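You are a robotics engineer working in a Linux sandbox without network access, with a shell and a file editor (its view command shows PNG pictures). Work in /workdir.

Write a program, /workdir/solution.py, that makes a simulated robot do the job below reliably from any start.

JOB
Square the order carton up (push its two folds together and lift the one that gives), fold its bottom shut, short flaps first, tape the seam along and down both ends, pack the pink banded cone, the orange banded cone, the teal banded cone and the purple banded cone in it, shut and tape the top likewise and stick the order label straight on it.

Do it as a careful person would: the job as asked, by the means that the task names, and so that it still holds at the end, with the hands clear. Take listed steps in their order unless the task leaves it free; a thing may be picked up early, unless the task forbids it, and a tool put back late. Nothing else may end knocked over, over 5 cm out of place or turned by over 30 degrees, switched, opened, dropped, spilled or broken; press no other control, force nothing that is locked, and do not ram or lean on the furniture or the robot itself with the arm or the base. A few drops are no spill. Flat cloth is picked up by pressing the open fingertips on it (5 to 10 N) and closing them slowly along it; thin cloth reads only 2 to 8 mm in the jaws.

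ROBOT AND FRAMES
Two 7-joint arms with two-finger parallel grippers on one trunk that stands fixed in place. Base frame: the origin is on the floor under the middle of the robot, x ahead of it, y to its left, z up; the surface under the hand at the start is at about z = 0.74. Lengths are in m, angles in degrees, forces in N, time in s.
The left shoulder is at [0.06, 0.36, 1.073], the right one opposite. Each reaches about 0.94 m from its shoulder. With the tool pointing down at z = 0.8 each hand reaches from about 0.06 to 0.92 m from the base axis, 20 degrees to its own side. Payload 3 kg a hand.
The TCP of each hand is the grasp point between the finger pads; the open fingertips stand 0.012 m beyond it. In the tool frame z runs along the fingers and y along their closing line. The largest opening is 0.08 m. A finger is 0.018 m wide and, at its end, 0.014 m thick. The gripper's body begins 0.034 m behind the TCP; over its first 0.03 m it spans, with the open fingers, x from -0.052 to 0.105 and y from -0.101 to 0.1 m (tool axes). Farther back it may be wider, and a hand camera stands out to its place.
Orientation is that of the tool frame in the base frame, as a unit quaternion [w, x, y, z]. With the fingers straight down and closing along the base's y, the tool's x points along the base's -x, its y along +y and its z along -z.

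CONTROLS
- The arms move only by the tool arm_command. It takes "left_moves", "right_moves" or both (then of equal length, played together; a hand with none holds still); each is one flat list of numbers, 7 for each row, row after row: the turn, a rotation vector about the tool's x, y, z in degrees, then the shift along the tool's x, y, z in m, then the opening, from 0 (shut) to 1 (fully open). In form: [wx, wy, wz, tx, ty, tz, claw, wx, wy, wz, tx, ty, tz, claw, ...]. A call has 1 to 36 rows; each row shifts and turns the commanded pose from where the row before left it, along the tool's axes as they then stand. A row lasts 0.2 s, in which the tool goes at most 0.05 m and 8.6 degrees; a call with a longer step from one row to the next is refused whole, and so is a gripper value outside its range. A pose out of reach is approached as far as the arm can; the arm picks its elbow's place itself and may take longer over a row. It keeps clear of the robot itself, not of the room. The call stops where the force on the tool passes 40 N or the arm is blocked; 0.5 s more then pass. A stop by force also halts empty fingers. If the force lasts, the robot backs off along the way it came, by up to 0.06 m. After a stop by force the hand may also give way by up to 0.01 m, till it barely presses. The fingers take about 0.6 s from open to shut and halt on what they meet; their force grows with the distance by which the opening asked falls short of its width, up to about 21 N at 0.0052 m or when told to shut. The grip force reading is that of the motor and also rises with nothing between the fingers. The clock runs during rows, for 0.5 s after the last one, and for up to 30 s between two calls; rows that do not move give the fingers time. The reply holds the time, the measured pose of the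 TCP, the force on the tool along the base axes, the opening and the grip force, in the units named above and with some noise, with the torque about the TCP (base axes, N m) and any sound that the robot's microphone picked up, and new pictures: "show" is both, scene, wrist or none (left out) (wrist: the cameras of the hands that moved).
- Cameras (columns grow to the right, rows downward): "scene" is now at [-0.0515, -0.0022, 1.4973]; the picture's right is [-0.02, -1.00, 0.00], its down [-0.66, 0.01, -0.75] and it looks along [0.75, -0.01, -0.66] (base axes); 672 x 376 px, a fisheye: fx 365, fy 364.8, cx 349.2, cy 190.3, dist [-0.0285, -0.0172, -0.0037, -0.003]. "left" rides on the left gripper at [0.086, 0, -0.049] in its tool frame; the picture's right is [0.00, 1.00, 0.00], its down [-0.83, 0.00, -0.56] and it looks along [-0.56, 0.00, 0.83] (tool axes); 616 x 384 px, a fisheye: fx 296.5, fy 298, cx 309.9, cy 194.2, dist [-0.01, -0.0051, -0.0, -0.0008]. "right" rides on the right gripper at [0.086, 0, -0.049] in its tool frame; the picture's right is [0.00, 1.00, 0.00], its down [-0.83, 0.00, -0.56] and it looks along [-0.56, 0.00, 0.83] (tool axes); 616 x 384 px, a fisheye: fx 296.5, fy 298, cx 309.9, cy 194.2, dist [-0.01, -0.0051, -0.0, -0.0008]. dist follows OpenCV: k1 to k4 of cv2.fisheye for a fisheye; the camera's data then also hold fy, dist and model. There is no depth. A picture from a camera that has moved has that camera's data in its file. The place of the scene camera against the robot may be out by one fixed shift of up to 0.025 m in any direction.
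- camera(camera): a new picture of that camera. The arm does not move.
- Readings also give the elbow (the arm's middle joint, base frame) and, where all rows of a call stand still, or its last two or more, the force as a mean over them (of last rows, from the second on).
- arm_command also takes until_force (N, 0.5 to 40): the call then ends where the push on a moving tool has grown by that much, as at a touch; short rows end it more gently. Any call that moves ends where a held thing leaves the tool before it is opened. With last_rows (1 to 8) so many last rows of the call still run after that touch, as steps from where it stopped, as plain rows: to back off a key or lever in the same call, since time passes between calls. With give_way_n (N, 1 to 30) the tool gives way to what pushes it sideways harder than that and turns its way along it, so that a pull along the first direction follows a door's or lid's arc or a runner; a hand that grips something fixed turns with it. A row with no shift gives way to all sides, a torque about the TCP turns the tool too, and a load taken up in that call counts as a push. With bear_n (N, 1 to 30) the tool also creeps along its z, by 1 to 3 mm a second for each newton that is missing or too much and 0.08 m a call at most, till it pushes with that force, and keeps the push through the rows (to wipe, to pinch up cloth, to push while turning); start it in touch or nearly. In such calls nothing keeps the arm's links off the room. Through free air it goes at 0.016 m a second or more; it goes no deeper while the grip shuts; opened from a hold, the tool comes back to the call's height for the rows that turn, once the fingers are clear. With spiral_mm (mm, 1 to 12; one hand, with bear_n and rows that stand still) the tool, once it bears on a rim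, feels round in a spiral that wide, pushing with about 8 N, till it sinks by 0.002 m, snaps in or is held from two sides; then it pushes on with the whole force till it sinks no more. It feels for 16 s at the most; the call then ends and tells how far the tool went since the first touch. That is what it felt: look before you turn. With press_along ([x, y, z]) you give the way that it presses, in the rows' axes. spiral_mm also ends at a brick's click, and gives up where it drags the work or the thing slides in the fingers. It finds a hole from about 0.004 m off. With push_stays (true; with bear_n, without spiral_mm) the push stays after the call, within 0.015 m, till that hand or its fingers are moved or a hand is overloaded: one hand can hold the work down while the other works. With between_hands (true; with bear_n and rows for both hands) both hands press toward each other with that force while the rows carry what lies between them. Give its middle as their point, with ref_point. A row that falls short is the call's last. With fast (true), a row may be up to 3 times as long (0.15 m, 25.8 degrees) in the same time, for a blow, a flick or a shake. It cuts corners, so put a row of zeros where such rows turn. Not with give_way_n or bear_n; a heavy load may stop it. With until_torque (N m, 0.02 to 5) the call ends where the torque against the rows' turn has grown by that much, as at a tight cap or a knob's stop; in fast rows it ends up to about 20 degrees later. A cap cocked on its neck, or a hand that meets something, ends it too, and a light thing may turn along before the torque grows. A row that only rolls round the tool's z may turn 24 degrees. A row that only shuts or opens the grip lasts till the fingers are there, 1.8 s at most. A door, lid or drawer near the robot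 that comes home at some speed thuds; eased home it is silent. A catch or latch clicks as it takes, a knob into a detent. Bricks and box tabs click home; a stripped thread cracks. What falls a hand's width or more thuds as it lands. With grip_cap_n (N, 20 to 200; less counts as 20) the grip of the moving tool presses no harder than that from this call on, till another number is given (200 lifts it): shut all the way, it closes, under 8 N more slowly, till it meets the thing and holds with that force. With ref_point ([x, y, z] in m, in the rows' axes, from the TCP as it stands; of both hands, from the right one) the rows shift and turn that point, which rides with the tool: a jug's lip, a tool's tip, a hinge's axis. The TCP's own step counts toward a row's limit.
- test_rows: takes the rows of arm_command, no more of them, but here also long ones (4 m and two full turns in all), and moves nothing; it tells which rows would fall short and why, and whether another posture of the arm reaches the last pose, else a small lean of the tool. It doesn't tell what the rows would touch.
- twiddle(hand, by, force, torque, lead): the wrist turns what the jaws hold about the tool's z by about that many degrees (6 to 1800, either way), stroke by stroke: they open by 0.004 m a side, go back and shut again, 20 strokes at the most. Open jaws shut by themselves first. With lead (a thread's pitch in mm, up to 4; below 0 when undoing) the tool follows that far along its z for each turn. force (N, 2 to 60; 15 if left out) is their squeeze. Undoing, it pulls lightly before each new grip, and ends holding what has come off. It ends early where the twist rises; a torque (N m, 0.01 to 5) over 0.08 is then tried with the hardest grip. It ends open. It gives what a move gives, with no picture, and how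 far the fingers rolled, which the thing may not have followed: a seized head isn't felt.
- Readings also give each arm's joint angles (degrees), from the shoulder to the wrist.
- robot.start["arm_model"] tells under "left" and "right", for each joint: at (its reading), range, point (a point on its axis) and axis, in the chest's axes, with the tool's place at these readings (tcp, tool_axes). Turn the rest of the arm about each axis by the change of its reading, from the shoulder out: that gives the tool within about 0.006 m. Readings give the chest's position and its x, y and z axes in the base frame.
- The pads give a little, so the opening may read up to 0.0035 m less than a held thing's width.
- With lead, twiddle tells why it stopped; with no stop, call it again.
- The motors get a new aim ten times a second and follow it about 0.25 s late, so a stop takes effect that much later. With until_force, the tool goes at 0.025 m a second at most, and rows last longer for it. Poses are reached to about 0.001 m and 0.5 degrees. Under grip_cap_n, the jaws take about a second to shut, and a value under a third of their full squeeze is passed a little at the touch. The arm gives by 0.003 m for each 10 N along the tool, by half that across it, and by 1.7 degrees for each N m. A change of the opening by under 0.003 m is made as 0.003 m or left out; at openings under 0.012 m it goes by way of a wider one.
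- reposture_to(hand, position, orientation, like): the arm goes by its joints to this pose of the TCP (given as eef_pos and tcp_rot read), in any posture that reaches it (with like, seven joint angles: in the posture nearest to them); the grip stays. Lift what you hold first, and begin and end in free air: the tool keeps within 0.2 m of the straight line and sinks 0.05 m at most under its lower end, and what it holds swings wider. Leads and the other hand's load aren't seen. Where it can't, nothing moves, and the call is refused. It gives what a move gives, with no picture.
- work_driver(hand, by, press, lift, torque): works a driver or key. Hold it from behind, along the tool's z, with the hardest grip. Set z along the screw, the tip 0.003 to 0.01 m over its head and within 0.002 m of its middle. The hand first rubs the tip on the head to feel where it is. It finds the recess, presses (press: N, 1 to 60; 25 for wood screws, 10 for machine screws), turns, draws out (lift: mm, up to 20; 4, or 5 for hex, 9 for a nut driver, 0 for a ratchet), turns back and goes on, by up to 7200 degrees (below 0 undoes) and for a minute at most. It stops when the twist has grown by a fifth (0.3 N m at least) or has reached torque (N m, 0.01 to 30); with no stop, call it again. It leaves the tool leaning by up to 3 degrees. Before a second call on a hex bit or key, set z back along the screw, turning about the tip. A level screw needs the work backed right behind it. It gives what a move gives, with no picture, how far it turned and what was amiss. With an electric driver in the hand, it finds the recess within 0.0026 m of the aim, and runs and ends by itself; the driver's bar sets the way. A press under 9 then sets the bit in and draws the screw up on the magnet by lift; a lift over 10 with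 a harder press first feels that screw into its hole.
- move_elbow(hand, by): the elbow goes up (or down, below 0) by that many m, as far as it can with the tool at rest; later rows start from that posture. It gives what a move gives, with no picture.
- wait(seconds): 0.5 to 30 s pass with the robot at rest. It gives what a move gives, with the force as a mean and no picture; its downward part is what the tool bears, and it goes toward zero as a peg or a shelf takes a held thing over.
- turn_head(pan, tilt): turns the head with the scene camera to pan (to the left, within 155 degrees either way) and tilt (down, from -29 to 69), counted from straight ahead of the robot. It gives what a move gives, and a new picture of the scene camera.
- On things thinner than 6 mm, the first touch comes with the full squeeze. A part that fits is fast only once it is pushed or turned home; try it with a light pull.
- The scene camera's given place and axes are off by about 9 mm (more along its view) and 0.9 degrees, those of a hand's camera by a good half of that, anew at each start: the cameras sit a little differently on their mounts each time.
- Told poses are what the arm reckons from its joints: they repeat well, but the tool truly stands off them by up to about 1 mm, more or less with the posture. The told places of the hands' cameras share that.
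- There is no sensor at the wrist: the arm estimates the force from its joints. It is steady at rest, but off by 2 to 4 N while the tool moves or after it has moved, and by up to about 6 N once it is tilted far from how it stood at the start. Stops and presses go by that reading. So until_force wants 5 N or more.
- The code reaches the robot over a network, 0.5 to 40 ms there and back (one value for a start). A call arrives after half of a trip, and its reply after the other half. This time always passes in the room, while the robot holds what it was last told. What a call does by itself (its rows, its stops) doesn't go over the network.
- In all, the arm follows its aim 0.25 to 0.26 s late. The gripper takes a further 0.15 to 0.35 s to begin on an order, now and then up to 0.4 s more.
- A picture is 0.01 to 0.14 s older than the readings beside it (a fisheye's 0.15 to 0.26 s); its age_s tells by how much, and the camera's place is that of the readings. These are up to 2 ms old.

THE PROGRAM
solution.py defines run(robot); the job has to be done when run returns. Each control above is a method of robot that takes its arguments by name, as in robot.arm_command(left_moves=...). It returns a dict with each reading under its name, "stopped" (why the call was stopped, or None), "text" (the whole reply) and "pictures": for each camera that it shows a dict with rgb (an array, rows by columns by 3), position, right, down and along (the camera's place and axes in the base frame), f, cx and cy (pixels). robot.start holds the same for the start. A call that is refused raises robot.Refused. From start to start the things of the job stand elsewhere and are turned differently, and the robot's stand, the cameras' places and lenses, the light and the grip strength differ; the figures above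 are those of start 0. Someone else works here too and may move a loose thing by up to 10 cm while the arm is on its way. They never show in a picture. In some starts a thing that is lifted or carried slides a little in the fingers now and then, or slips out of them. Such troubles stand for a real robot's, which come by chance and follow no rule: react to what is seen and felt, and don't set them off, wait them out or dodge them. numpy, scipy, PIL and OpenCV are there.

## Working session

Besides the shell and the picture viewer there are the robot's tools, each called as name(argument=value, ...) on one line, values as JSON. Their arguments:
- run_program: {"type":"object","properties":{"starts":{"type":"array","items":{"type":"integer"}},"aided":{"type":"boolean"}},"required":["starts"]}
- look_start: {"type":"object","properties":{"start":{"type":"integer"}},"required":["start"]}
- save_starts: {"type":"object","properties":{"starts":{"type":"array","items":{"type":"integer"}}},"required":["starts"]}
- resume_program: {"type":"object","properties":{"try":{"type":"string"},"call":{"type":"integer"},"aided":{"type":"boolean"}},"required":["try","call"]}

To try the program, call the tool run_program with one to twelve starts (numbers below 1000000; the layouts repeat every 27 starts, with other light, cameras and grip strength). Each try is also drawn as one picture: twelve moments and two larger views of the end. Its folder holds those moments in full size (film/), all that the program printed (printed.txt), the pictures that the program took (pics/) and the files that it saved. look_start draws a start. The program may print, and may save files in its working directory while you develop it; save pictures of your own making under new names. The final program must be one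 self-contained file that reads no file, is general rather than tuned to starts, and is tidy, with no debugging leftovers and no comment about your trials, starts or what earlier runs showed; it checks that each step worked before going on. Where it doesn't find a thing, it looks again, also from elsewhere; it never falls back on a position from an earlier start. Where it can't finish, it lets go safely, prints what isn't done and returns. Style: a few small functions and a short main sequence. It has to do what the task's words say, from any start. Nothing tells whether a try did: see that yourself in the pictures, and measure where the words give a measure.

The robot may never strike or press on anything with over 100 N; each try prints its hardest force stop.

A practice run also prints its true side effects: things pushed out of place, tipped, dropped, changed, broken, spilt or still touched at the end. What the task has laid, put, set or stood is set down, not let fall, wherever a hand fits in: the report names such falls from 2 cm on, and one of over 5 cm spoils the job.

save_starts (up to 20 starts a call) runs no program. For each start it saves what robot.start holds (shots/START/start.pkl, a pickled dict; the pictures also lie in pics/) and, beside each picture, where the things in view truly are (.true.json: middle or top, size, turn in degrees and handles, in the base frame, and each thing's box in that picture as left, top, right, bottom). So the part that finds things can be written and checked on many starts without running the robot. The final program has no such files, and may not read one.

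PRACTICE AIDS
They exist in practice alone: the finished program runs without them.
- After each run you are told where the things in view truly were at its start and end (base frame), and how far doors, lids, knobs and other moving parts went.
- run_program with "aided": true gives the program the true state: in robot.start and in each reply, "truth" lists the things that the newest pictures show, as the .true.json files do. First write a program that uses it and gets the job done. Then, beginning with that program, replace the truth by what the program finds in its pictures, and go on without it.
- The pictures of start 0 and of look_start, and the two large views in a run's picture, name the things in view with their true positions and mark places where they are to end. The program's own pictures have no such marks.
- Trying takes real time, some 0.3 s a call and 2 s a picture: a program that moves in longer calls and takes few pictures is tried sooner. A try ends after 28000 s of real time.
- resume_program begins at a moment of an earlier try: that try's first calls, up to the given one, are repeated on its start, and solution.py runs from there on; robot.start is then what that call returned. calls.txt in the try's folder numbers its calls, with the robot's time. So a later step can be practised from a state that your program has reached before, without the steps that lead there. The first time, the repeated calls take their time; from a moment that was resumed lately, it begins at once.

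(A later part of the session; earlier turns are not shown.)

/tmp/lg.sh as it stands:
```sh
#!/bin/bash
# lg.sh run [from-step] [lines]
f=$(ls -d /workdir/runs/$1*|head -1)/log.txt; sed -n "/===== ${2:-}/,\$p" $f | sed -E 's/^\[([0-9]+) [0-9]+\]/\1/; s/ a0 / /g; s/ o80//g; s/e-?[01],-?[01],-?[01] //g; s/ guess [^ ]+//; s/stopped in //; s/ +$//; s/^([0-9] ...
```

run_program(starts=[216,218,224,205,206,208], aided=true)

```text
start 216: the program ran to its end; ended at 1168 s after 666 calls; force stops 0; side effects: none; picture: runs/089_start216/film.png
truly, at the start (base frame, m): pink banded cone middle [0.464, -0.086, 0.787], turned -110.0 degrees; order carton inside top [0.523, 0.246, 0.818], turned -102.0 degrees; orange banded cone middle [0.514, -0.206, 0.787], turned 45.0 degrees; teal banded cone middle [0.559, -0.075, 0.787], turned 72.0 degrees; purple banded cone middle [0.384, -0.12, 0.787], turned 94.0 degrees; order label middle [0.684, -0.153, 0.815], turned -90.0 degrees; order carton left bottom flap middle [0.49, 0.284, 0.748], turned to 0.0 degrees (shut 90.0, open 0.0); order carton left wall middle [0.583, 0.264, 0.748], turned to 2.0 degrees (shut 90.0, open 0.0); order carton front bottom flap middle [0.48, 0.255, 0.742], turned to 0.0 degrees (shut 90.0, open 0.0); order carton back wall middle [0.545, 0.088, 0.751], turned to 178.0 degrees (shut 90.0, open 0.0); order carton back bottom flap middle [0.449, 0.109, 0.751], turned to 0.0 degrees (shut 90.0, open 0.0); order carton right bottom flap middle [0.446, 0.079, 0.744], turned to -0.0 degrees (shut 90.0, open 0.0); order carton right wall middle [0.539, 0.058, 0.744], turned to 2.0 degrees (shut 90.0, open 0.0); order carton left top flap middle [0.676, 0.244, 0.748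], turned to 0.0 degrees (shut 90.0, open 0.0); order carton front top flap middle [0.673, 0.214, 0.742], turned to 0.0 degrees (shut 90.0, open 0.0); label feeder middle [0.71, -0.153, 0.777], turned -90.0 degrees
truly, at the end (base frame, m): order carton middle [0.48, 0.098, 0.802], turned 7.0 degrees; order label middle [0.5, -0.013, 0.865], turned -84.0 degrees; order carton front top flap middle [0.485, 0.06, 0.863], turned to 90.2 degrees (shut 90.0, open 0.0); order carton right top flap middle [0.556, 0.031, 0.859], turned to 89.9 degrees (shut 90.0, open 0.0); order carton back top flap middle [0.49, -0.017, 0.863], turned to 90.2 degrees (shut 90.0, open 0.0); order carton left top flap middle [0.419, 0.013, 0.859], turned to 89.9 degrees (shut 90.0, open 0.0); order carton back wall middle [0.495, -0.055, 0.802], turned to 88.8 degrees (shut 90.0, open 0.0)
truly, parts that move: order carton left bottom flap turns from 90 (shut) to 0 (open) degrees: 0 at the start, 0 to 101.3 on the way, 89.7 at the end; order carton left wall turns from 90 (shut) to 0 (open) degrees: 2 at the start, 2 to 135 on the way, 91.2 at the end; order carton front bottom flap turns from 90 (shut) to 0 (open) degrees: 0 at the start, 0 to 90.3 on the way, 90 at the end; order carton back wall turns from 90 (shut) to 0 (open) degrees: 178 at the start, 45 to 178 on the way, 88.8 at the end; order carton back bottom flap turns from 90 (shut) to 0 (open) degrees: 0 at the start, -14.4 to 90.3 on the way, 90 at the end; order carton right bottom flap turns from 90 (shut) to 0 (open) degrees: -0 at the start, -0 to 101.4 on the way, 89.7 at the end; order carton right wall turns from 90 (shut) to 0 (open) degrees: 2 at the start, 2 to 135 on the way, 91.2 at the end; order carton left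 top flap turns from 90 (shut) to 0 (open) degrees: 0 at the start, -24.8 to 90.8 on the way, 89.9 at the end

start 218: the program ran to its end; ended at 1146 s after 665 calls; force stops 0; side effects: none; picture: runs/089_start218/film.png
truly, at the start (base frame, m): pink banded cone middle [0.403, -0.099, 0.787], turned 62.0 degrees; order carton inside top [0.525, 0.224, 0.818], turned -82.0 degrees; orange banded cone middle [0.569, -0.296, 0.787], turned 65.0 degrees; teal banded cone middle [0.474, -0.107, 0.787], turned 177.0 degrees; purple banded cone middle [0.438, -0.224, 0.787], turned -66.0 degrees; order label middle [0.659, -0.127, 0.815], turned -96.0 degrees; order carton left wall middle [0.575, 0.261, 0.748], turned to 2.0 degrees (shut 90.0, open 0.0); order carton left top flap middle [0.669, 0.275, 0.748], turned to 0.0 degrees (shut 90.0, open 0.0); order carton front top flap middle [0.677, 0.246, 0.742], turned to 0.0 degrees (shut 90.0, open 0.0); order carton left bottom flap middle [0.481, 0.247, 0.748], turned to 0.0 degrees (shut 90.0, open 0.0); red tape gun middle [0.615, 0.429, 0.769], turned -3.0 degrees; order carton front bottom flap middle [0.482, 0.217, 0.742], turned to 0.0 degrees (shut 90.0, open 0.0); order carton back wall middle [0.601, 0.083, 0.751], turned to 178.0 degrees (shut 90.0, open 0.0); order carton back top flap middle [0.699, 0.098, 0.751], turned to 0.0 degrees (shut 90.0, open 0.0); label feeder middle [0.685, -0.13, 0.777], turned -96.0 degrees; order carton right wall middle [0.606, 0.053, 0.744], turned to 2.0 degrees (shut 90.0, open 0.0)
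truly, at the end (base frame, m): order carton middle [0.467, 0.142, 0.802], turned 3.0 degrees; order label middle [0.475, 0.027, 0.865], turned -87.0 degrees; order carton front top flap middle [0.469, 0.104, 0.863], turned to 90.2 degrees (shut 90.0, open 0.0); order carton right top flap middle [0.537, 0.07, 0.859], turned to 89.9 degrees (shut 90.0, open 0.0); order carton left top flap middle [0.4, 0.061, 0.859], turned to 89.9 degrees (shut 90.0, open 0.0); order carton back top flap middle [0.469, 0.027, 0.863], turned to 90.2 degrees (shut 90.0, open 0.0)
truly, parts that move: order carton left wall turns from 90 (shut) to 0 (open) degrees: 2 at the start, 2 to 135 on the way, 91.4 at the end; order carton left top flap turns from 90 (shut) to 0 (open) degrees: 0 at the start, -23.9 to 90.5 on the way, 89.9 at the end; order carton front top flap turns from 90 (shut) to 0 (open) degrees: 0 at the start, -48.6 to 90.4 on the way, 90.2 at the end; order carton left bottom flap turns from 90 (shut) to 0 (open) degrees: 0 at the start, 0 to 102.5 on the way, 89.7 at the end; order carton front bottom flap turns from 90 (shut) to 0 (open) degrees: 0 at the start, 0 to 90.3 on the way, 90 at the end; order carton back wall turns from 90 (shut) to 0 (open) degrees: 178 at the start, 45 to 178 on the way, 88.6 at the end; order carton back top flap turns from 90 (shut) to 0 (open) degrees: 0 at the start, -48.6 to 90.4 on the way, 90.2 at the end; order carton right wall turns from 90 (shut) to 0 (open) degrees: 2 at the start, 2 to 135 on the way, 91.4 at the end

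start 224: the program ran to its end; ended at 1172 s after 672 calls; force stops 1, the hardest at 40 N; side effects: none; picture: runs/089_start224/film.png
truly, at the start (base frame, m): pink banded cone middle [0.517, -0.244, 0.787], turned -53.0 degrees; order carton inside top [0.676, 0.176, 0.819], turned -104.0 degrees; orange banded cone middle [0.525, -0.142, 0.787], turned 1.0 degrees; teal banded cone middle [0.671, -0.208, 0.787], turned 94.0 degrees; purple banded cone middle [0.667, -0.336, 0.787], turned 74.0 degrees; order label middle [0.801, -0.2, 0.815], turned -86.0 degrees; order carton left bottom flap middle [0.644, 0.215, 0.748], turned to 0.0 degrees (shut 90.0, open 0.0); order carton front bottom flap middle [0.633, 0.186, 0.742], turned to -0.0 degrees (shut 90.0, open 0.0); order carton left wall middle [0.736, 0.192, 0.748], turned to 2.0 degrees (shut 90.0, open 0.0); order carton back bottom flap middle [0.598, 0.041, 0.751], turned to 0.0 degrees (shut 90.0, open 0.0); order carton back wall middle [0.694, 0.017, 0.751], turned to 178.0 degrees (shut 90.0, open 0.0); order carton left top flap middle [0.828, 0.17, 0.748], turned to 0.0 degrees (shut 90.0, open 0.0); order carton front top flap middle [0.825, 0.14, 0.742], turned to -0.0 degrees (shut 90.0, open 0.0); red tape gun middle [0.664, 0.392, 0.769], turned 2.0 degrees; order carton right bottom flap middle [0.594, 0.011, 0.744], turned to -0.0 degrees (shut 90.0, open 0.0); order carton right wall middle [0.686, -0.012, 0.744], turned to 2.0 degrees (shut 90.0, open 0.0)
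truly, at the end (base frame, m): order carton middle [0.539, 0.133, 0.802], turned 11.0 degrees; order label middle [0.566, 0.021, 0.865], turned -80.0 degrees; order carton front top flap middle [0.546, 0.095, 0.863], turned to 90.2 degrees (shut 90.0, open 0.0); order carton left top flap middle [0.484, 0.043, 0.859], turned to 90.0 degrees (shut 90.0, open 0.0); order carton right top flap middle [0.619, 0.071, 0.859], turned to 90.0 degrees (shut 90.0, open 0.0); order carton back top flap middle [0.557, 0.019, 0.863], turned to 90.3 degrees (shut 90.0, open 0.0); order carton left wall middle [0.446, 0.037, 0.802], turned to 91.2 degrees (shut 90.0, open 0.0)
truly, parts that move: order carton left bottom flap turns from 90 (shut) to 0 (open) degrees: 0 at the start, 0 to 101.3 on the way, 89.7 at the end; order carton front bottom flap turns from 90 (shut) to 0 (open) degrees: -0 at the start, -0 to 90.3 on the way, 90 at the end; order carton left wall turns from 90 (shut) to 0 (open) degrees: 2 at the start, 2 to 135 on the way, 91.2 at the end; order carton back bottom flap turns from 90 (shut) to 0 (open) degrees: 0 at the start, -19.4 to 90.3 on the way, 90 at the end; order carton back wall turns from 90 (shut) to 0 (open) degrees: 178 at the start, 45 to 178 on the way, 88.8 at the end; order carton left top flap turns from 90 (shut) to 0 (open) degrees: 0 at the start, -23.8 to 90.4 on the way, 90 at the end; order carton front top flap turns from 90 (shut) to 0 (open) degrees: -0 at the start, -49 to 90.4 on the way, 90.2 at the end; order carton right bottom flap turns from 90 (shut) to 0 (open) degrees: -0 at the start, -0.1 to 102.1 on the way, 89.7 at the end

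start 205: the program ran to its end; ended at 1107 s after 631 calls; force stops 1, the hardest at 40 N; side effects: none; picture: runs/089_start205/film.png
truly, at the start (base frame, m): pink banded cone middle [0.682, -0.276, 0.787], turned -107.0 degrees; order carton inside top [0.6, 0.175, 0.818], turned -90.0 degrees; orange banded cone middle [0.563, -0.308, 0.787], turned 139.0 degrees; teal banded cone middle [0.482, -0.264, 0.787], turned 120.0 degrees; purple banded cone middle [0.495, -0.177, 0.787], turned -10.0 degrees; order label middle [0.765, -0.175, 0.815], turned -90.0 degrees; order carton left bottom flap middle [0.56, 0.205, 0.748], turned to 0.0 degrees (shut 90.0, open 0.0); order carton front bottom flap middle [0.556, 0.175, 0.742], turned to 0.0 degrees (shut 90.0, open 0.0); order carton back bottom flap middle [0.556, 0.025, 0.751], turned to 0.0 degrees (shut 90.0, open 0.0); order carton right bottom flap middle [0.56, -0.005, 0.744], turned to -0.0 degrees (shut 90.0, open 0.0); order carton left wall middle [0.655, 0.205, 0.748], turned to 2.0 degrees (shut 90.0, open 0.0); order carton back wall middle [0.655, 0.025, 0.751], turned to 178.0 degrees (shut 90.0, open 0.0); order carton right wall middle [0.655, -0.005, 0.744], turned to 2.0 degrees (shut 90.0, open 0.0); label feeder middle [0.791, -0.175, 0.777], turned -90.0 degrees; order carton left top flap middle [0.75, 0.205, 0.748], turned to 0.0 degrees (shut 90.0, open 0.0); order carton front top flap middle [0.754, 0.175, 0.742], turned to 0.0 degrees (shut 90.0, open 0.0)
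truly, at the end (base frame, m): order carton middle [0.527, 0.115, 0.802], turned 10.0 degrees; order label middle [0.548, 0.003, 0.865], turned -81.0 degrees; order carton front top flap middle [0.534, 0.078, 0.863], turned to 90.2 degrees (shut 90.0, open 0.0); order carton right top flap middle [0.606, 0.052, 0.859], turned to 90.0 degrees (shut 90.0, open 0.0); order carton left top flap middle [0.471, 0.027, 0.859], turned to 90.0 degrees (shut 90.0, open 0.0); order carton back top flap middle [0.543, 0.001, 0.863], turned to 90.3 degrees (shut 90.0, open 0.0); order carton back wall middle [0.549, -0.037, 0.802], turned to 88.7 degrees (shut 90.0, open 0.0)
truly, parts that move: order carton left bottom flap turns from 90 (shut) to 0 (open) degrees: 0 at the start, 0 to 99 on the way, 89.7 at the end; order carton front bottom flap turns from 90 (shut) to 0 (open) degrees: 0 at the start, 0 to 90.3 on the way, 90 at the end; order carton back bottom flap turns from 90 (shut) to 0 (open) degrees: 0 at the start, -24.2 to 90.3 on the way, 90 at the end; order carton right bottom flap turns from 90 (shut) to 0 (open) degrees: -0 at the start, -0 to 100.3 on the way, 89.7 at the end; order carton left wall turns from 90 (shut) to 0 (open) degrees: 2 at the start, 2 to 135 on the way, 91.3 at the end; order carton back wall turns from 90 (shut) to 0 (open) degrees: 178 at the start, 45 to 178 on the way, 88.7 at the end; order carton right wall turns from 90 (shut) to 0 (open) degrees: 2 at the start, 2 to 135 on the way, 91.3 at the end; order carton left top flap turns from 90 (shut) to 0 (open) degrees: 0 at the start, -22.2 to 90.4 on the way, 90 at the end

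start 206: the program ran to its end; ended at 1153 s after 677 calls; force stops 0; side effects: none; picture: runs/089_start206/film.png
truly, at the start (base frame, m): pink banded cone middle [0.471, -0.115, 0.787], turned 165.0 degrees; order carton inside top [0.498, 0.253, 0.818], turned -103.0 degrees; orange banded cone middle [0.595, -0.182, 0.787], turned 171.0 degrees; teal banded cone middle [0.622, -0.306, 0.787], turned 141.0 degrees; purple banded cone middle [0.429, -0.214, 0.787], turned -130.0 degrees; order label middle [0.711, -0.159, 0.815], turned -115.0 degrees; order carton left wall middle [0.558, 0.27, 0.748], turned to 2.0 degrees (shut 90.0, open 0.0); order carton back wall middle [0.517, 0.095, 0.751], turned to 178.0 degrees (shut 90.0, open 0.0); order carton left top flap middle [0.65, 0.248, 0.748], turned to 0.0 degrees (shut 90.0, open 0.0); order carton front top flap middle [0.647, 0.218, 0.742], turned to 0.0 degrees (shut 90.0, open 0.0); order carton back top flap middle [0.613, 0.072, 0.751], turned to 0.0 degrees (shut 90.0, open 0.0); order carton left bottom flap middle [0.465, 0.292, 0.748], turned to 0.0 degrees (shut 90.0, open 0.0); order carton front bottom flap middle [0.455, 0.263, 0.742], turned to 0.0 degrees (shut 90.0, open 0.0); order carton back bottom flap middle [0.421, 0.117, 0.751], turned to 0.0 degrees (shut 90.0, open 0.0); order carton right wall middle [0.51, 0.065, 0.744], turned to 2.0 degrees (shut 90.0, open 0.0); order carton right top flap middle [0.602, 0.044, 0.744], turned to -0.0 degrees (shut 90.0, open 0.0)
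truly, at the end (base frame, m): order carton middle [0.511, 0.156, 0.802], turned 8.0 degrees; order label middle [0.531, 0.044, 0.865], turned -83.0 degrees; order carton front top flap middle [0.516, 0.118, 0.863], turned to 90.2 degrees (shut 90.0, open 0.0); order carton right top flap middle [0.587, 0.089, 0.859], turned to 89.9 degrees (shut 90.0, open 0.0); order carton left top flap middle [0.451, 0.069, 0.859], turned to 89.9 degrees (shut 90.0, open 0.0); order carton back top flap middle [0.522, 0.041, 0.863], turned to 90.2 degrees (shut 90.0, open 0.0); order carton left wall middle [0.413, 0.065, 0.802], turned to 91.3 degrees (shut 90.0, open 0.0)
truly, parts that move: order carton left wall turns from 90 (shut) to 0 (open) degrees: 2 at the start, 2 to 135 on the way, 91.3 at the end; order carton back wall turns from 90 (shut) to 0 (open) degrees: 178 at the start, 45 to 178 on the way, 88.7 at the end; order carton left top flap turns from 90 (shut) to 0 (open) degrees: 0 at the start, -23.2 to 90.7 on the way, 89.9 at the end; order carton front top flap turns from 90 (shut) to 0 (open) degrees: 0 at the start, -48.4 to 90.4 on the way, 90.2 at the end; order carton back top flap turns from 90 (shut) to 0 (open) degrees: 0 at the start, -48.6 to 90.4 on the way, 90.2 at the end; order carton left bottom flap turns from 90 (shut) to 0 (open) degrees: 0 at the start, 0 to 100.3 on the way, 89.7 at the end; order carton front bottom flap turns from 90 (shut) to 0 (open) degrees: 0 at the start, -1.4 to 90.3 on the way, 90 at the end; order carton back bottom flap turns from 90 (shut) to 0 (open) degrees: 0 at the start, -19.8 to 90.3 on the way, 90 at the end

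start 208: the program ran to its end; ended at 1222 s after 698 calls; force stops 0; side effects: none; picture: runs/089_start208/film.png
truly, at the start (base frame, m): pink banded cone middle [0.559, -0.261, 0.787], turned -96.0 degrees; order carton inside top [0.646, 0.192, 0.818], turned -97.0 degrees; orange banded cone middle [0.577, -0.172, 0.787], turned -125.0 degrees; teal banded cone middle [0.856, -0.019, 0.787], turned -150.0 degrees; purple banded cone middle [0.722, -0.284, 0.787], turned 23.0 degrees; order label middle [0.77, -0.173, 0.815], turned -81.0 degrees; order carton left bottom flap middle [0.609, 0.227, 0.748], turned to 0.0 degrees (shut 90.0, open 0.0); order carton front bottom flap middle [0.602, 0.197, 0.742], turned to 0.0 degrees (shut 90.0, open 0.0); order carton back bottom flap middle [0.584, 0.048, 0.751], turned to 0.0 degrees (shut 90.0, open 0.0); order carton left wall middle [0.703, 0.215, 0.748], turned to 2.0 degrees (shut 90.0, open 0.0); order carton right bottom flap middle [0.585, 0.018, 0.744], turned to -0.0 degrees (shut 90.0, open 0.0); label feeder middle [0.796, -0.168, 0.777], turned -81.0 degrees; order carton back wall middle [0.682, 0.037, 0.751], turned to 178.0 degrees (shut 90.0, open 0.0); red tape gun middle [0.719, 0.382, 0.769], turned 0.0 degrees; order carton right wall middle [0.679, 0.007, 0.744], turned to 2.0 degrees (shut 90.0, open 0.0)
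truly, at the end (base frame, m): order carton middle [0.58, 0.179, 0.802], turned 11.0 degrees; order label middle [0.606, 0.069, 0.865], turned -80.0 degrees; order carton front top flap middle [0.588, 0.141, 0.863], turned to 90.2 degrees (shut 90.0, open 0.0); order carton left top flap middle [0.526, 0.088, 0.859], turned to 90.0 degrees (shut 90.0, open 0.0); order carton right top flap middle [0.66, 0.117, 0.859], turned to 90.0 degrees (shut 90.0, open 0.0); order carton back top flap middle [0.599, 0.065, 0.863], turned to 90.3 degrees (shut 90.0, open 0.0); order carton left wall middle [0.489, 0.082, 0.802], turned to 91.4 degrees (shut 90.0, open 0.0)
truly, parts that move: order carton left bottom flap turns from 90 (shut) to 0 (open) degrees: 0 at the start, 0 to 100.6 on the way, 89.7 at the end; order carton front bottom flap turns from 90 (shut) to 0 (open) degrees: 0 at the start, -1.4 to 90.3 on the way, 90 at the end; order carton back bottom flap turns from 90 (shut) to 0 (open) degrees: 0 at the start, -14 to 90.3 on the way, 90 at the end; order carton left wall turns from 90 (shut) to 0 (open) degrees: 2 at the start, 2 to 135 on the way, 91.4 at the end; order carton right bottom flap turns from 90 (shut) to 0 (open) degrees: -0 at the start, -0 to 101 on the way, 89.7 at the end; order carton back wall turns from 90 (shut) to 0 (open) degrees: 178 at the start, 45 to 178 on the way, 88.6 at the end; order carton right wall turns from 90 (shut) to 0 (open) degrees: 2 at the start, 2 to 135 on the way, 91.4 at the end; order carton left top flap turns from 90 (shut) to 0 (open) degrees: 0 at the start, -23.9 to 90.2 on the way, 90 at the end
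```

```bash
cd /workdir; cat /tmp/ev.sh; for s in 216 218 224 205 206 208; do echo "== $s"; cat runs/089_start$s/printed.txt | head -3; /tmp/ev.sh 089_start$s | grep -vE "swing_up.*changed by|MOVED stick_label|carry.*changed by" | cut -c1-200; done
```

```text
#!/bin/bash
# ev.sh run [from]: only the events
/tmp/lg.sh $1 "${2:-}" 2000 | grep -E "=====|AGAIN|STOP|!q|REFUSED|  swing |SHORT|MOVED.*(label|gun)|Failed|Error|slip|${3:-zzz}" | grep -vE "(put_cone|flip).*changed by|^=====|^  slip|^[0-9]+ [a-z_/]+ [|][^!S]*$"  | cut -c1-${W:-150}
== 216
== 218
118 open_out/press | l 635,197,758 e9,12,5 a1 F17,23,0 !q13,39,2,113,6,30,-121 | r 392,-91,757 e-8,-10,-3 a1 F-18,-22,1
== 224
59 put_cone | r 544,-413,935 e-11,157,0 F0,0,-1 o0 !q5,2,-11,139,1,40,-7 STOP row 8 (right hand): the held thing left the tool; the comma heard: thud
AGAIN the orange cone could not be stood aside
155 open_out/press | l 718,159,755 e7,14,2 a1 F14,23,0 o79 !q14,51,2,90,5,40,-107 | r 538,-171,758 e-5,-11,-3 a1 F-15,-27,4
157 open_out | l 720,161,754 e-11,-20,-14 a1 F2,3,0 o79 !q12,51,4,89,6,42,-108 | r 570,-113,881 e-30,-58,-14 F-2,-5,2 !q16,20,10,124,-6,38,-31 STOP ro
AGAIN the carton would not open
== 205
176 square_up | l 604,134,903 e10,21,1 a1 F2,2,1 o0 !q1,39,3,103,67,90,36 | r 535,-35,902 e-3,-16,-1 a1 F-1,-7,6 o0 !q-12,24,35,136,127,52,11 STOP row
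AGAIN the carton would not stay square
== 206
117 open_out/press | l 657,213,756 e7,13,3 a1 F15,24,1 !q12,41,1,109,8,32,-117 | r 452,-102,756 e-7,-11,-5 a2 F-16,-25,0
118 open_out/press | l 657,213,756 e7,14,3 a1 F16,25,0 !q12,41,1,109,8,32,-117 | r 451,-102,756 e-8,-11,-5 a2 F-18,-27,0
415 pick_cone/lift_cone | r 633,-469,940 F0,-4,-3 o0 STOP row 3 (right hand): the held thing left the tool; the comma
AGAIN the teal cone could not be packed
== 208
74 put_cone | r 746,-395,935 e51,175,0 F-1,0,0 o0 !q-22,26,20,114,18,17,-48 STOP row 10 (right hand): the held thing left the tool; the comm heard: th
AGAIN the teal cone could not be stood aside
153 open_out/press | l 717,193,758 e7,14,5 a1 F15,22,-2 !q12,49,2,93,6,39,-112 | r 525,-130,757 e-5,-11,-3 a1 F-14,-25,4
154 open_out/press | l 718,193,757 e7,14,4 a1 F15,23,-2 !q12,49,2,93,5,39,-112 | r 524,-130,757 e-6,-11,-3 a1 F-14,-25,4
  SHORT fly/clear right  row 2 (row 2: the arm is stretched; short by 0.02 m and 0.0 degrees)
179 fly/clear | l 500,450,1180 e0,180,0 F0,1,-1 !q-12,-4,-8,106,19,105,-25 | r 500,-270,1180 F2,0,0 o40
179 fly/clear | l 500,450,1180 e0,180,0 F0,1,-1 !q-12,-4,-8,106,19,105,-25 | r 500,-270,1180 F2,0,0 o40
  SHORT run_tape/roll left h row 20 (row 20: the arm is stretched; short by 0.004 m and 1.0 degrees)
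  SHORT run_tape/roll left h row 1 (row 1: the arm is stretched; short by 0.004 m and 1.0 degrees)
320 run_tape/roll | l 828,162,1096 e-31,-4,44 a12 F1,0,-7 o22 T0.37 O22.0 !q-5,70,17,24,55,96,-45
320 run_tape/roll | l 828,162,1096 e-31,-4,44 a12 F1,0,-7 o22 T0.37 O22.0 !q-5,70,17,24,55,96,-45
  SHORT along_wall/roll left h row 1 (row 1: the arm is stretched; short by 0.004 m and 1.0 degrees)
  SHORT along_wall/roll left h row 1 (row 1: the arm is stretched; short by 0.003 m and 1.0 degrees)
322 along_wall/roll | l 828,163,1092 e-22,-2,40 a15 F0,1,-5 o22 T0.32 O22.0 !q-5,70,19,25,53,95,-45
322 along_wall/roll | l 828,163,1092 e-22,-2,40 a15 F0,1,-5 o22 T0.32 O22.0 !q-5,70,19,25,53,95,-45
  SHORT along_wall/roll left h row 1 (row 1: the arm is stretched; short by 0.003 m and 1.0 degrees)
  SHORT along_wall/roll left h row 1 (row 1: the arm is stretched; short by 0.003 m and 1.0 degrees)
324 along_wall/roll | l 828,164,1090 e-21,-1,38 a15 F0,1,-6 o22 T0.08 O22.0 !q-6,70,23,25,50,95,-44
324 along_wall/roll | l 828,164,1090 e-21,-1,38 a15 F0,1,-6 o22 T0.08 O22.0 !q-6,70,23,25,50,95,-44
  SHORT along_wall/roll left h row 1 (row 1: the arm is stretched; short by 0.004 m and 1.0 degrees)
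  SHORT along_wall/roll left h row 1 (row 1: the arm is stretched; short by 0.003 m and 1.0 degrees)
326 along_wall/roll | l 828,164,1086 e-22,-1,35 a16 F0,0,-5 o22 T0.37 O22.0 !q-7,71,26,25,47,94,-43
326 along_wall/roll | l 828,164,1086 e-22,-1,35 a16 F0,0,-5 o22 T0.37 O22.0 !q-7,71,26,25,47,94,-43
  SHORT along_wall/roll left h row 1 (row 1: the arm is stretched; short by 0.004 m and 1.0 degrees)
  SHORT along_wall/roll left h row 1 (row 1: the arm is stretched; short by 0.003 m and 1.0 degrees)
328 along_wall/roll | l 828,165,1086 e-22,1,53 a17 F6,1,-1 o22 T0.33 O22.0 !q-10,72,38,26,36,93,-42
328 along_wall/roll | l 828,165,1086 e-22,1,53 a17 F6,1,-1 o22 T0.33 O22.0 !q-10,72,38,26,36,93,-42
  SHORT along_wall/roll left h row 2 (row 2: the arm is stretched; short by 0.003 m and 1.0 degrees)
  SHORT along_wall/roll left h row 6 (row 6: the arm is stretched; short by 0.004 m and 1.0 degrees)
330 along_wall/roll | l 826,165,1066 e-24,0,33 a14 F4,0,-4 o24 T0.70 O24.1 !q-10,76,42,23,32,94,-38  heard: rip
330 along_wall/roll | l 826,165,1066 e-24,0,33 a14 F4,0,-4 o24 T0.70 O24.1 !q-10,76,42,23,32,94,-38  heard: rip
  SHORT along_wall/roll left h row 3 (row 3: the arm is stretched; short by 0.006 m and 1.0 degrees)
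  SHORT along_wall/roll left h row 2 (row 2: the arm is stretched; short by 0.003 m and 1.0 degrees)
332 along_wall/roll | l 824,165,1054 e-25,0,41 a12 F4,2,-5 o26 T0.82 O25.5 !q-15,78,60,29,17,90,-35
332 along_wall/roll | l 824,165,1054 e-25,0,41 a12 F4,2,-5 o26 T0.82 O25.5 !q-15,78,60,29,17,90,-35
  SHORT along_wall/roll left h row 1 (row 1: the arm is stretched; short by 0.004 m and 1.0 degrees)
  SHORT along_wall/roll left h row 1 (row 1: the arm is stretched; short by 0.004 m and 1.0 degrees)
334 along_wall/roll | l 825,165,1052 e-24,0,38 a12 F4,0,-5 o26 T0.94 O25.9 !q-13,80,61,25,15,92,-33
334 along_wall/roll | l 825,165,1052 e-24,0,38 a12 F4,0,-5 o26 T0.94 O25.9 !q-13,80,61,25,15,92,-33
  SHORT along_wall/roll left h row 1 (row 1: the arm is stretched; short by 0.004 m and 1.0 degrees)
  SHORT along_wall/roll left h row 1 (row 1: the arm is stretched; short by 0.004 m and 1.0 degrees)
336 along_wall/roll | l 824,165,1049 e-25,0,35 a13 F6,-1,-4 o26 T0.95 O26.1 !q-14,80,61,26,15,92,-33  heard: rip
336 along_wall/roll | l 824,165,1049 e-25,0,35 a13 F6,-1,-4 o26 T0.95 O26.1 !q-14,80,61,26,15,92,-33  heard: rip
  SHORT run_tape/roll left h row 5 (row 5: the arm is stretched; short by 0.005 m and 0.0 degrees)
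  SHORT run_tape/roll left h row 2 (row 2: the arm is stretched; short by 0.006 m and 1.0 degrees)
REFUSED put_gun/fly reposture_to it found no way there; nothing moved
  SHORT run_tape/roll left h row 23 (row 23: the arm is stretched; short by 0.005 m and 1.0 degrees)
  SHORT run_tape/roll left h row 1 (row 1: the arm is stretched; short by 0.004 m and 1.0 degrees)
604 run_tape/roll | l 832,153,1014 e-25,-4,37 a10 F1,0,-4 o22 T0.29 O22.0 !q-2,74,11,26,60,94,-50
604 run_tape/roll | l 832,153,1014 e-25,-4,37 a10 F1,0,-4 o22 T0.29 O22.0 !q-2,74,11,26,60,94,-50
  SHORT along_wall/roll left h row 1 (row 1: the arm is stretched; short by 0.003 m and 1.0 degrees)
  SHORT along_wall/roll left h row 1 (row 1: the arm is stretched; short by 0.004 m and 1.0 degrees)
606 along_wall/roll | l 831,152,1012 e-17,-3,35 a12 F0,1,-6 o22 T0.32 O22.0 !q-3,74,14,28,57,93,-49
606 along_wall/roll | l 831,152,1012 e-17,-3,35 a12 F0,1,-6 o22 T0.32 O22.0 !q-3,74,14,28,57,93,-49
  SHORT along_wall/roll left h row 1 (row 1: the arm is stretched; short by 0.004 m and 1.0 degrees)
  SHORT along_wall/roll left h row 1 (row 1: the arm is stretched; short by 0.003 m and 1.0 degrees)
608 along_wall/roll | l 830,153,1009 e-18,-2,32 a13 F1,0,-5 o22 T0.37 O22.0 !q-4,76,16,25,56,93,-48
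608 along_wall/roll | l 830,153,1009 e-18,-2,32 a13 F1,0,-5 o22 T0.37 O22.0 !q-4,76,16,25,56,93,-48
  SHORT along_wall/roll left h row 1 (row 1: the arm is stretched; short by 0.004 m and 1.0 degrees)
  SHORT along_wall/roll left h row 1 (row 1: the arm is stretched; short by 0.004 m and 1.0 degrees)
610 along_wall/roll | l 829,152,1006 e-19,-3,29 a14 F1,2,-6 o22 T0.18 O22.0 !q-4,75,17,26,55,93,-48
610 along_wall/roll | l 829,152,1006 e-19,-3,29 a14 F1,2,-6 o22 T0.18 O22.0 !q-4,75,17,26,55,93,-48
  SHORT along_wall/roll left h row 1 (row 1: the arm is stretched; short by 0.003 m and 1.0 degrees)
  SHORT along_wall/roll left h row 3 (row 3: the arm is stretched; short by 0.004 m and 1.0 degrees)
612 along_wall/roll | l 829,154,999 e-19,0,41 a13 F3,2,-5 o23 T0.69 O22.7 !q-12,81,53,29,21,88,-42
612 along_wall/roll | l 829,154,999 e-19,0,41 a13 F3,2,-5 o23 T0.69 O22.7 !q-12,81,53,29,21,88,-42
  SHORT along_wall/roll left h row 2 (row 2: the arm is stretched; short by 0.006 m and 1.0 degrees)
  SHORT along_wall/roll left h row 1 (row 1: the arm is stretched; short by 0.003 m and 1.0 degrees)
614 along_wall/roll | l 827,154,991 e-21,0,52 a12 F5,0,-5 o23 T0.67 O23.3 !q-11,83,54,26,20,90,-41
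614 along_wall/roll | l 827,154,991 e-21,0,52 a12 F5,0,-5 o23 T0.67 O23.3 !q-11,83,54,26,20,90,-41
  SHORT along_wall/roll left h row 1 (row 1: the arm is stretched; short by 0.003 m and 1.0 degrees)
  SHORT along_wall/roll left h row 1 (row 1: the arm is stretched; short by 0.004 m and 1.0 degrees)
616 along_wall/roll | l 827,154,988 e-21,0,49 a13 F3,2,-3 o24 T0.73 O23.6 !q-11,83,54,24,19,90,-40  heard: rip
616 along_wall/roll | l 827,154,988 e-21,0,49 a13 F3,2,-3 o24 T0.73 O23.6 !q-11,83,54,24,19,90,-40  heard: rip
REFUSED put_gun/fly reposture_to it found no way there; nothing moved
```

```bash
cd /workdir; cat src/e_steps.py
```

```text
# ---------------------------------------------------------------- the steps

BENCH = Spot(0.56, 0.06, 10)     # where both arms work best on the carton, if there is room


def must(condition, what):
    if not condition:
        raise Failed(what)


def attempts(what, count=3):
    """Tries to be left by a return or break once the step has worked."""
    yield from range(count)
    raise Failed(what)


def pick_cone(room, colour, height, choices, goal):
    """Takes a cone by its yarn, with the choice of the tool's axes that suits best, and lifts it."""
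    bot, start = room.bot, room.spots[colour]
    axes = min(choices, key=lambda axes: room.tightness((start.at(z=height), axes), colour))
    bot.fly({"right": [(start.at(z=0.19), axes), (start.at(z=height), axes), (goal.at(z=0.2), axes)]}, claw=0.85)
    spot = room.approach(colour, "right", lambda spot: (spot.at(z=0.14), axes))
    if not spot.near(start, 0.03, 180):
        return pick_cone(room, colour, height, choices, goal)
    lift_cone(bot, (spot.at(z=height), axes))
    return axes


def lift_cone(bot, pose):
    if not (bot.move({"right": pose}, until_force=7) and 0.025 < bot.grip("right", 0) < 0.045
            and bot.shift({"right": Z * 0.115}) and bot.opening("right") > 0.025):
        bot.grip("right", 0.85)
        raise Failed("the cone could not be taken")


def put_cone(bot, pose, height):
    """Carries the held cone at that height over its place, lowers it there and lets it settle between the open jaws."""
    over = raised(pose, height)
    up = raised(bot.aim["right"], over[0][2] - bot.aim["right"][0][2])
    bot.move({"right": [up, over]})
    must(bot.opening("right") > 0.025, "the cone was lost on the way")
    if bot.move({"right": raised(pose, 0.045)}):
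        bot.move({"right": raised(pose, -0.001)}, until_force=6)
    held = bot.opening("right") > 0.025
    bot.grip("right", 0.6)
    bot.grip("right", 0.8)
    bot.shift({"right": Z * height})
    must(held, "the cone was lost on the way")


def free_places(room):
    """Bare places on the table's right end, apart from each other."""
    grid, places = level_grid(TABLE, 0.01, (room.spots["edge"].x, 0.85), (-0.8, -0.3)), []
    bare = np.nan_to_num([picture.sample(grid, "wood") for picture in room.pictures]).max(0)
    free = (ndimage.distance_transform_edt(np.pad(blur(bare, 1) > 0.5, 1))[1:-1, 1:-1] > 5) & (grid[..., 1] < -0.46)
    for point in sorted(grid[free], key=lambda point: np.linalg.norm((point[:2] - (0.52, -0.47)) * (1, 1.5))):
        others = places + [room.spots[colour] for colour in CONES if colour in room.spots]
        if not any(other.near(Spot(*point[:2]), 0.105, 180) for other in others):
            places.append(Spot(*point[:2]))
    return places


def recover_cone(room, colour):
    """Finds a cone that was lost. If it lies on its side, takes it aslant and stands it up on a free place."""
    bot, hold = room.bot, (vec(0.0225, 0, 0.018), slanted(-X, 50, Z))
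    for _ in attempts("the %s cone could not be stood up again" % colour, 4):
        spot = room.search(colour, 0)
        fit = locate(room.overhead(spot, 0.38), fallen_shape(colour), spot, (0.08, 0.08, 180))
        if fit.cover < 0.75:
            return
        ends = [place.shifted(turn=turn) for place in free_places(room)[:6] for turn in (0, -30, 30, -60, 60)]
        upright = Z * 0.07, rot(Y, -95) @ hold[1]
        end = min(ends, key=lambda end: room.tightness(end.pose(upright), colour))
        with suppress(Failed):
            bot.fly(fit.spot.paths({"right": [raised(hold, 0.2), hold]}), claw=0.85)
            bot.move({"right": fit.spot.pose(raised(hold, 0.05))})
            lift_cone(bot, fit.spot.pose(hold))
            bot.fly(end.paths({"right": [raised(upright, 0.2), upright]}))
            put_cone(bot, end.pose(upright), 0.14)
            room.spots[colour] = end._replace(yaw=0)
            return


def cone_attempts(room, colour, what):
    """Tries at a step with a cone, which is looked for anew after each one that fails."""
    for attempt in attempts("the %s cone could not be %s" % (colour, what), 5):
        if attempt:
            recover_cone(room, colour)
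        yield


def clear_bench(room):
    """Stands the cones aside, out of the way of the work on the carton."""
    choices = [rot(Z, turn) @ frame(-Z, -X) for turn in (0, 30, -30, 60, -60, 90, -90)]
    choices += [rot(Z, turn) @ slanted(X, 62, -X) for turn in (25, 0, 50)] + [slanted(-X, 68, -X)]
    places, colours = free_places(room), [colour for colour in CONES if room.spots[colour].y > -0.46]
    must(len(places) >= len(colours), "there is no room to stand the cones aside")
    for colour, place in zip(sorted(colours, key=lambda colour: room.spots[colour].x + room.spots[colour].y), places):
        for _ in cone_attempts(room, colour, "stood aside"):
            with suppress(Failed):
                axes = pick_cone(room, colour, 0.075, choices, place)
                put_cone(room.bot, (place.at(z=0.075), axes), 0.12)
                room.spots[colour] = place
                break


def slide_flat(room):
    """Slides the flat carton, under both hands' fingertips, to where its folds can be reached."""
    bot = room.bot
    for attempt in attempts("the flat carton could not be slid into the open", 6):
        spot = room.look("carton", SEARCH["carton"][0]).spot
        goal, cost = room.plan(OPENING, spot)
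        if cost(spot) < cost(goal) + 0.15 + 0.05 * attempt ** 2:
            return
        way = room.route(np.vstack([FLAT, lattice([-0.05], (-0.15, 0.15), -0.05)]), spot, goal)
        bot.fly(joined(spot.paths(drag_paths(0.1)), goal.paths(drag_paths(0))), claw=0)
        if bot.move(spot.paths(drag_paths(0)), step=0.03) and all(bot.press({hand: -Z}, 8, 2500, 0.02) for hand in SIDE):
            pressed = {hand: [(spot.local(bot.aim[hand][0]), path[0][1])] for hand, path in drag_paths(0).items()}
            bot.move(joined(*[place.paths(pressed) for place in way]), step=0.012, turn=3)
            room.spots["carton"] = goal


def open_out(room):
    """Pushes the flat carton's folds together and lifts the right one, easing the push as the carton opens."""
    bot, angle = room.bot, 2
    for attempt in attempts("the carton would not open", 5):
        if angle < 8:
            slide_flat(room)
        spot = room.spots["carton"]
        ready, touch = spot.paths(fold_paths(angle, 0.01)), spot.paths(fold_paths(angle, 0))
        bot.fly(joined(above(ready, 0.12), ready, spot.paths(fold_paths(85, 0))), claw=1)
        bot.move(above(ready, 0.008), step=0.03)
        if bot.move(ready, step=0.001) and bot.move(touch, step=0.004) and \
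                bot.press({"left": -spot.t, "right": spot.t}, np.interp(angle, (4, 15), (28 + 2 * attempt, 12)), 2900, 0.03):
            pressed = (bot.aim["right"][0] - touch["right"][0][0]) @ spot.t
            arc = [spot.paths(fold_paths(a, np.interp(a - angle, (6, 23), (-pressed, -0.007))))
                   for a in angle + (86 - angle) * np.linspace(0, 1, 25) ** 1.5]
            if bot.move(joined(*arc[:9]), step=0.002) and bot.move(joined(*arc[9:]), step=0.005):
                bot.move({"right": spot.paths(fold_paths(55, 0.012))["right"]}, step=0.008)
        bot.shift({hand: (spot.t * side + Z) * 0.02 for hand, side in SIDE.items()}, step=0.006)
        angle = room.look("carton", lying_shape, (2, 60)).angle
        if angle > 19:
            return


def swing_up(room, goal):
    """Takes the opened carton by a bottom flap and stands it at the goal; False if it wasn't held all the way."""
    bot, spot, angle = room.bot, room.spots["carton"], room.angle
    hand = "right" if spot.yaw < 40 * spot.y else "left"
    path = [spot.pose(pose) for pose in pinch_path(angle, SIDE[hand])]
    swing = [spot.pose(pose) for pose in stand_path(angle, SIDE[hand])]
    hanging = spot.shifted(-0.04 + 0.076 * sin(angle), 0.076 - 0.076 * cos(angle), 90)
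    hold = hanging.local(swing[-1][0]) - Z * 0.015, rot(Z, -hanging.yaw) @ swing[-1][1]
    way = room.route(footprint(corners(angle, 0)), hanging, goal)
    bot.fly({hand: path + swing[::3] + [place.pose(hold) for place in way[::3]]}, claw=0.6)
    if not (bot.move({hand: path}, until_force=10) and 0.0015 < bot.grip(hand, 0) < 0.016):
        bot.move({hand: path[::-1]}, claw=0.6)
        return False
    bot.move({hand: swing}, step=0.03)
    if bot.opening(hand) > 0.0015:
        bot.move({hand: [place.pose(raised(hold, 0.025)) for place in way]}, step=0.03, turn=5)
    held = bot.opening(hand) > 0.0015
    if held:
        bot.move({hand: goal.pose(raised(hold, -0.002))}, until_force=6)
    bot.grip(hand, 0.5)
    bot.shift({hand: Z * 0.06})
    return held


def stand_up(room):
    """Stands the opened carton bottom up where it is to be squared."""
    wish = room.plan(sealing(INVERTED), BENCH)[0]
    place = room.plan(squaring(), Spot(wish.x, wish.y, -25))[0]
    for _ in attempts("the opened carton could not be stood up"):
        goal = place.shifted(turn=SQUARING_TURN + 90 - diagonal(room.angle)[1])
        if not swing_up(room, goal):
            with suppress(Failed):
                room.look("carton", lying_shape, (10, 60), reach=0.2)
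                continue
        room.spots["carton"] = goal
        return


def square_up(room):
    """Presses the standing carton's first folds together, past square, till it stays square by itself."""
    bot, past = room.bot, 138
    for attempt in attempts("the carton would not stay square", 5):
        spot, angle = room.look("carton", tube_shape(INVERTED), (20, 120))[:2]
        if angle > 83:
            return
        past += (88 - angle) * (attempt > 0)
        start = spot.shifted(turn=diagonal(angle)[1] - 90)
        end = room.plan(squaring(), Spot(start.x, start.y, -25))[0]
        ready = pair(raised(corner_pose(angle, 0.04), 0.14), corner_pose(angle, 0.04))
        bot.fly(joined(start.paths(ready), end.paths(pair(corner_pose(125)))), claw=0)
        bot.move(start.paths(ready))
        bot.move(start.paths(pair(corner_pose(angle, 0.005))), step=0.015)
        bot.move(start.paths(pair(corner_pose(70))), step=0.005)
        bot.move(start.paths(pair(corner_pose(120))), step=0.008)
        bot.move(joined(*[place.paths(pair(corner_pose(120))) for place in between(start, end, 4)]), step=0.02, turn=4)
        bot.move(end.paths(pair(corner_pose(past))), step=0.005)
        bot.move(end.paths(pair(corner_pose(80, 0.01), corner_pose(80, 0.04))), step=0.01)
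        room.spots["carton"] = end.shifted(turn=90 - diagonal(90)[1])


def take_between(room, hold, way):
    """Clasps the carton by hold(gap) and takes it along the way; False if it could not be clasped."""
    bot, spot = room.bot, room.spots["carton"]
    ready = spot.paths(joined(above(hold(0.04), 0.2), hold(0.022)))
    bot.fly(joined(ready, {hand: path[::3] for hand, path in way.items()}), claw=1)
    clasped = bot.move(ready) and bot.move(spot.paths(hold(-0.009)), step=0.005) and \
        (bot.lag("left") - bot.lag("right")) @ spot.t > 0.008
    if clasped:
        bot.move(way, step=0.02, turn=6)
    return clasped


def unclasp(room):
    apart = unit((room.bot.aim["left"][0] - room.bot.aim["right"][0]) * [1, 1, 0])
    room.bot.shift({hand: 0.03 * side * apart for hand, side in SIDE.items()}, step=0.006)


def flip(room, goal):
    """Lifts the carton between both hands, turns it over and sets it down at the goal; False if it could not be clasped."""
    spot, height = room.spots["carton"], 0.117
    way = [place.paths(clasp(height + 0.1, -0.009, 15 * n - 180)) for n, place in enumerate([spot] + between(spot, goal, 12))]
    way.append(goal.paths(clasp(INVERTED - height + 0.025, -0.009)))
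    clasped = take_between(room, lambda gap: clasp(height, gap, -180), joined(*way))
    if clasped:
        room.bot.move(goal.paths(clasp(INVERTED - height - 0.003, -0.009)), until_force=7)
        room.spots["carton"] = goal
    unclasp(room)
    return clasped


def shove(room, goal, top):
    """Slides the shut carton to the goal between both hands."""
    way = [place.paths(high_clasp(top, -0.008)) for place in room.route(BOX, room.spots["carton"], goal)]
    if take_between(room, lambda gap: high_clasp(top, gap), joined(*way)):
        room.spots["carton"] = goal
    unclasp(room)


def carry(room, goal, top):
    """Takes the open carton by a long flap and sets it down at the goal."""
    bot, spot = room.bot, room.spots["carton"]
    hold, way = (vec(0, -0.077, top + 0.057), frame(-Z, -X)), room.route(BOX, spot, goal)
    bot.fly({"right": [spot.pose(raised(hold, 0.07)), goal.pose(hold)]}, claw=0.7)
    if bot.move({"right": spot.pose(hold)}, until_force=7) and 0.0015 < bot.grip("right", 0) < 0.007:
        bot.move({"right": [place.pose(raised(hold, 0.02)) for place in [spot] + way]}, step=0.02, turn=4)
        bot.move({"right": goal.pose(hold)}, until_force=6)
        room.spots["carton"] = goal
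    bot.grip("right", 0.5)


def bring(room, need, top, shut):
    """Finds the carton and, unless it stands well enough, takes it to the nearest place where the need is met."""
    for _ in attempts("the carton could not be brought to a good place", 4):
        spot = room.look("carton", shut_shape(top) if shut else flaps_shape(top, Y), (-15, 25)).spot
        goal, cost = room.plan(need, spot)
        if cost(spot) < max(0.35, cost(goal) + 0.15):
            return spot
        (shove if shut else carry)(room, goal, top)
```

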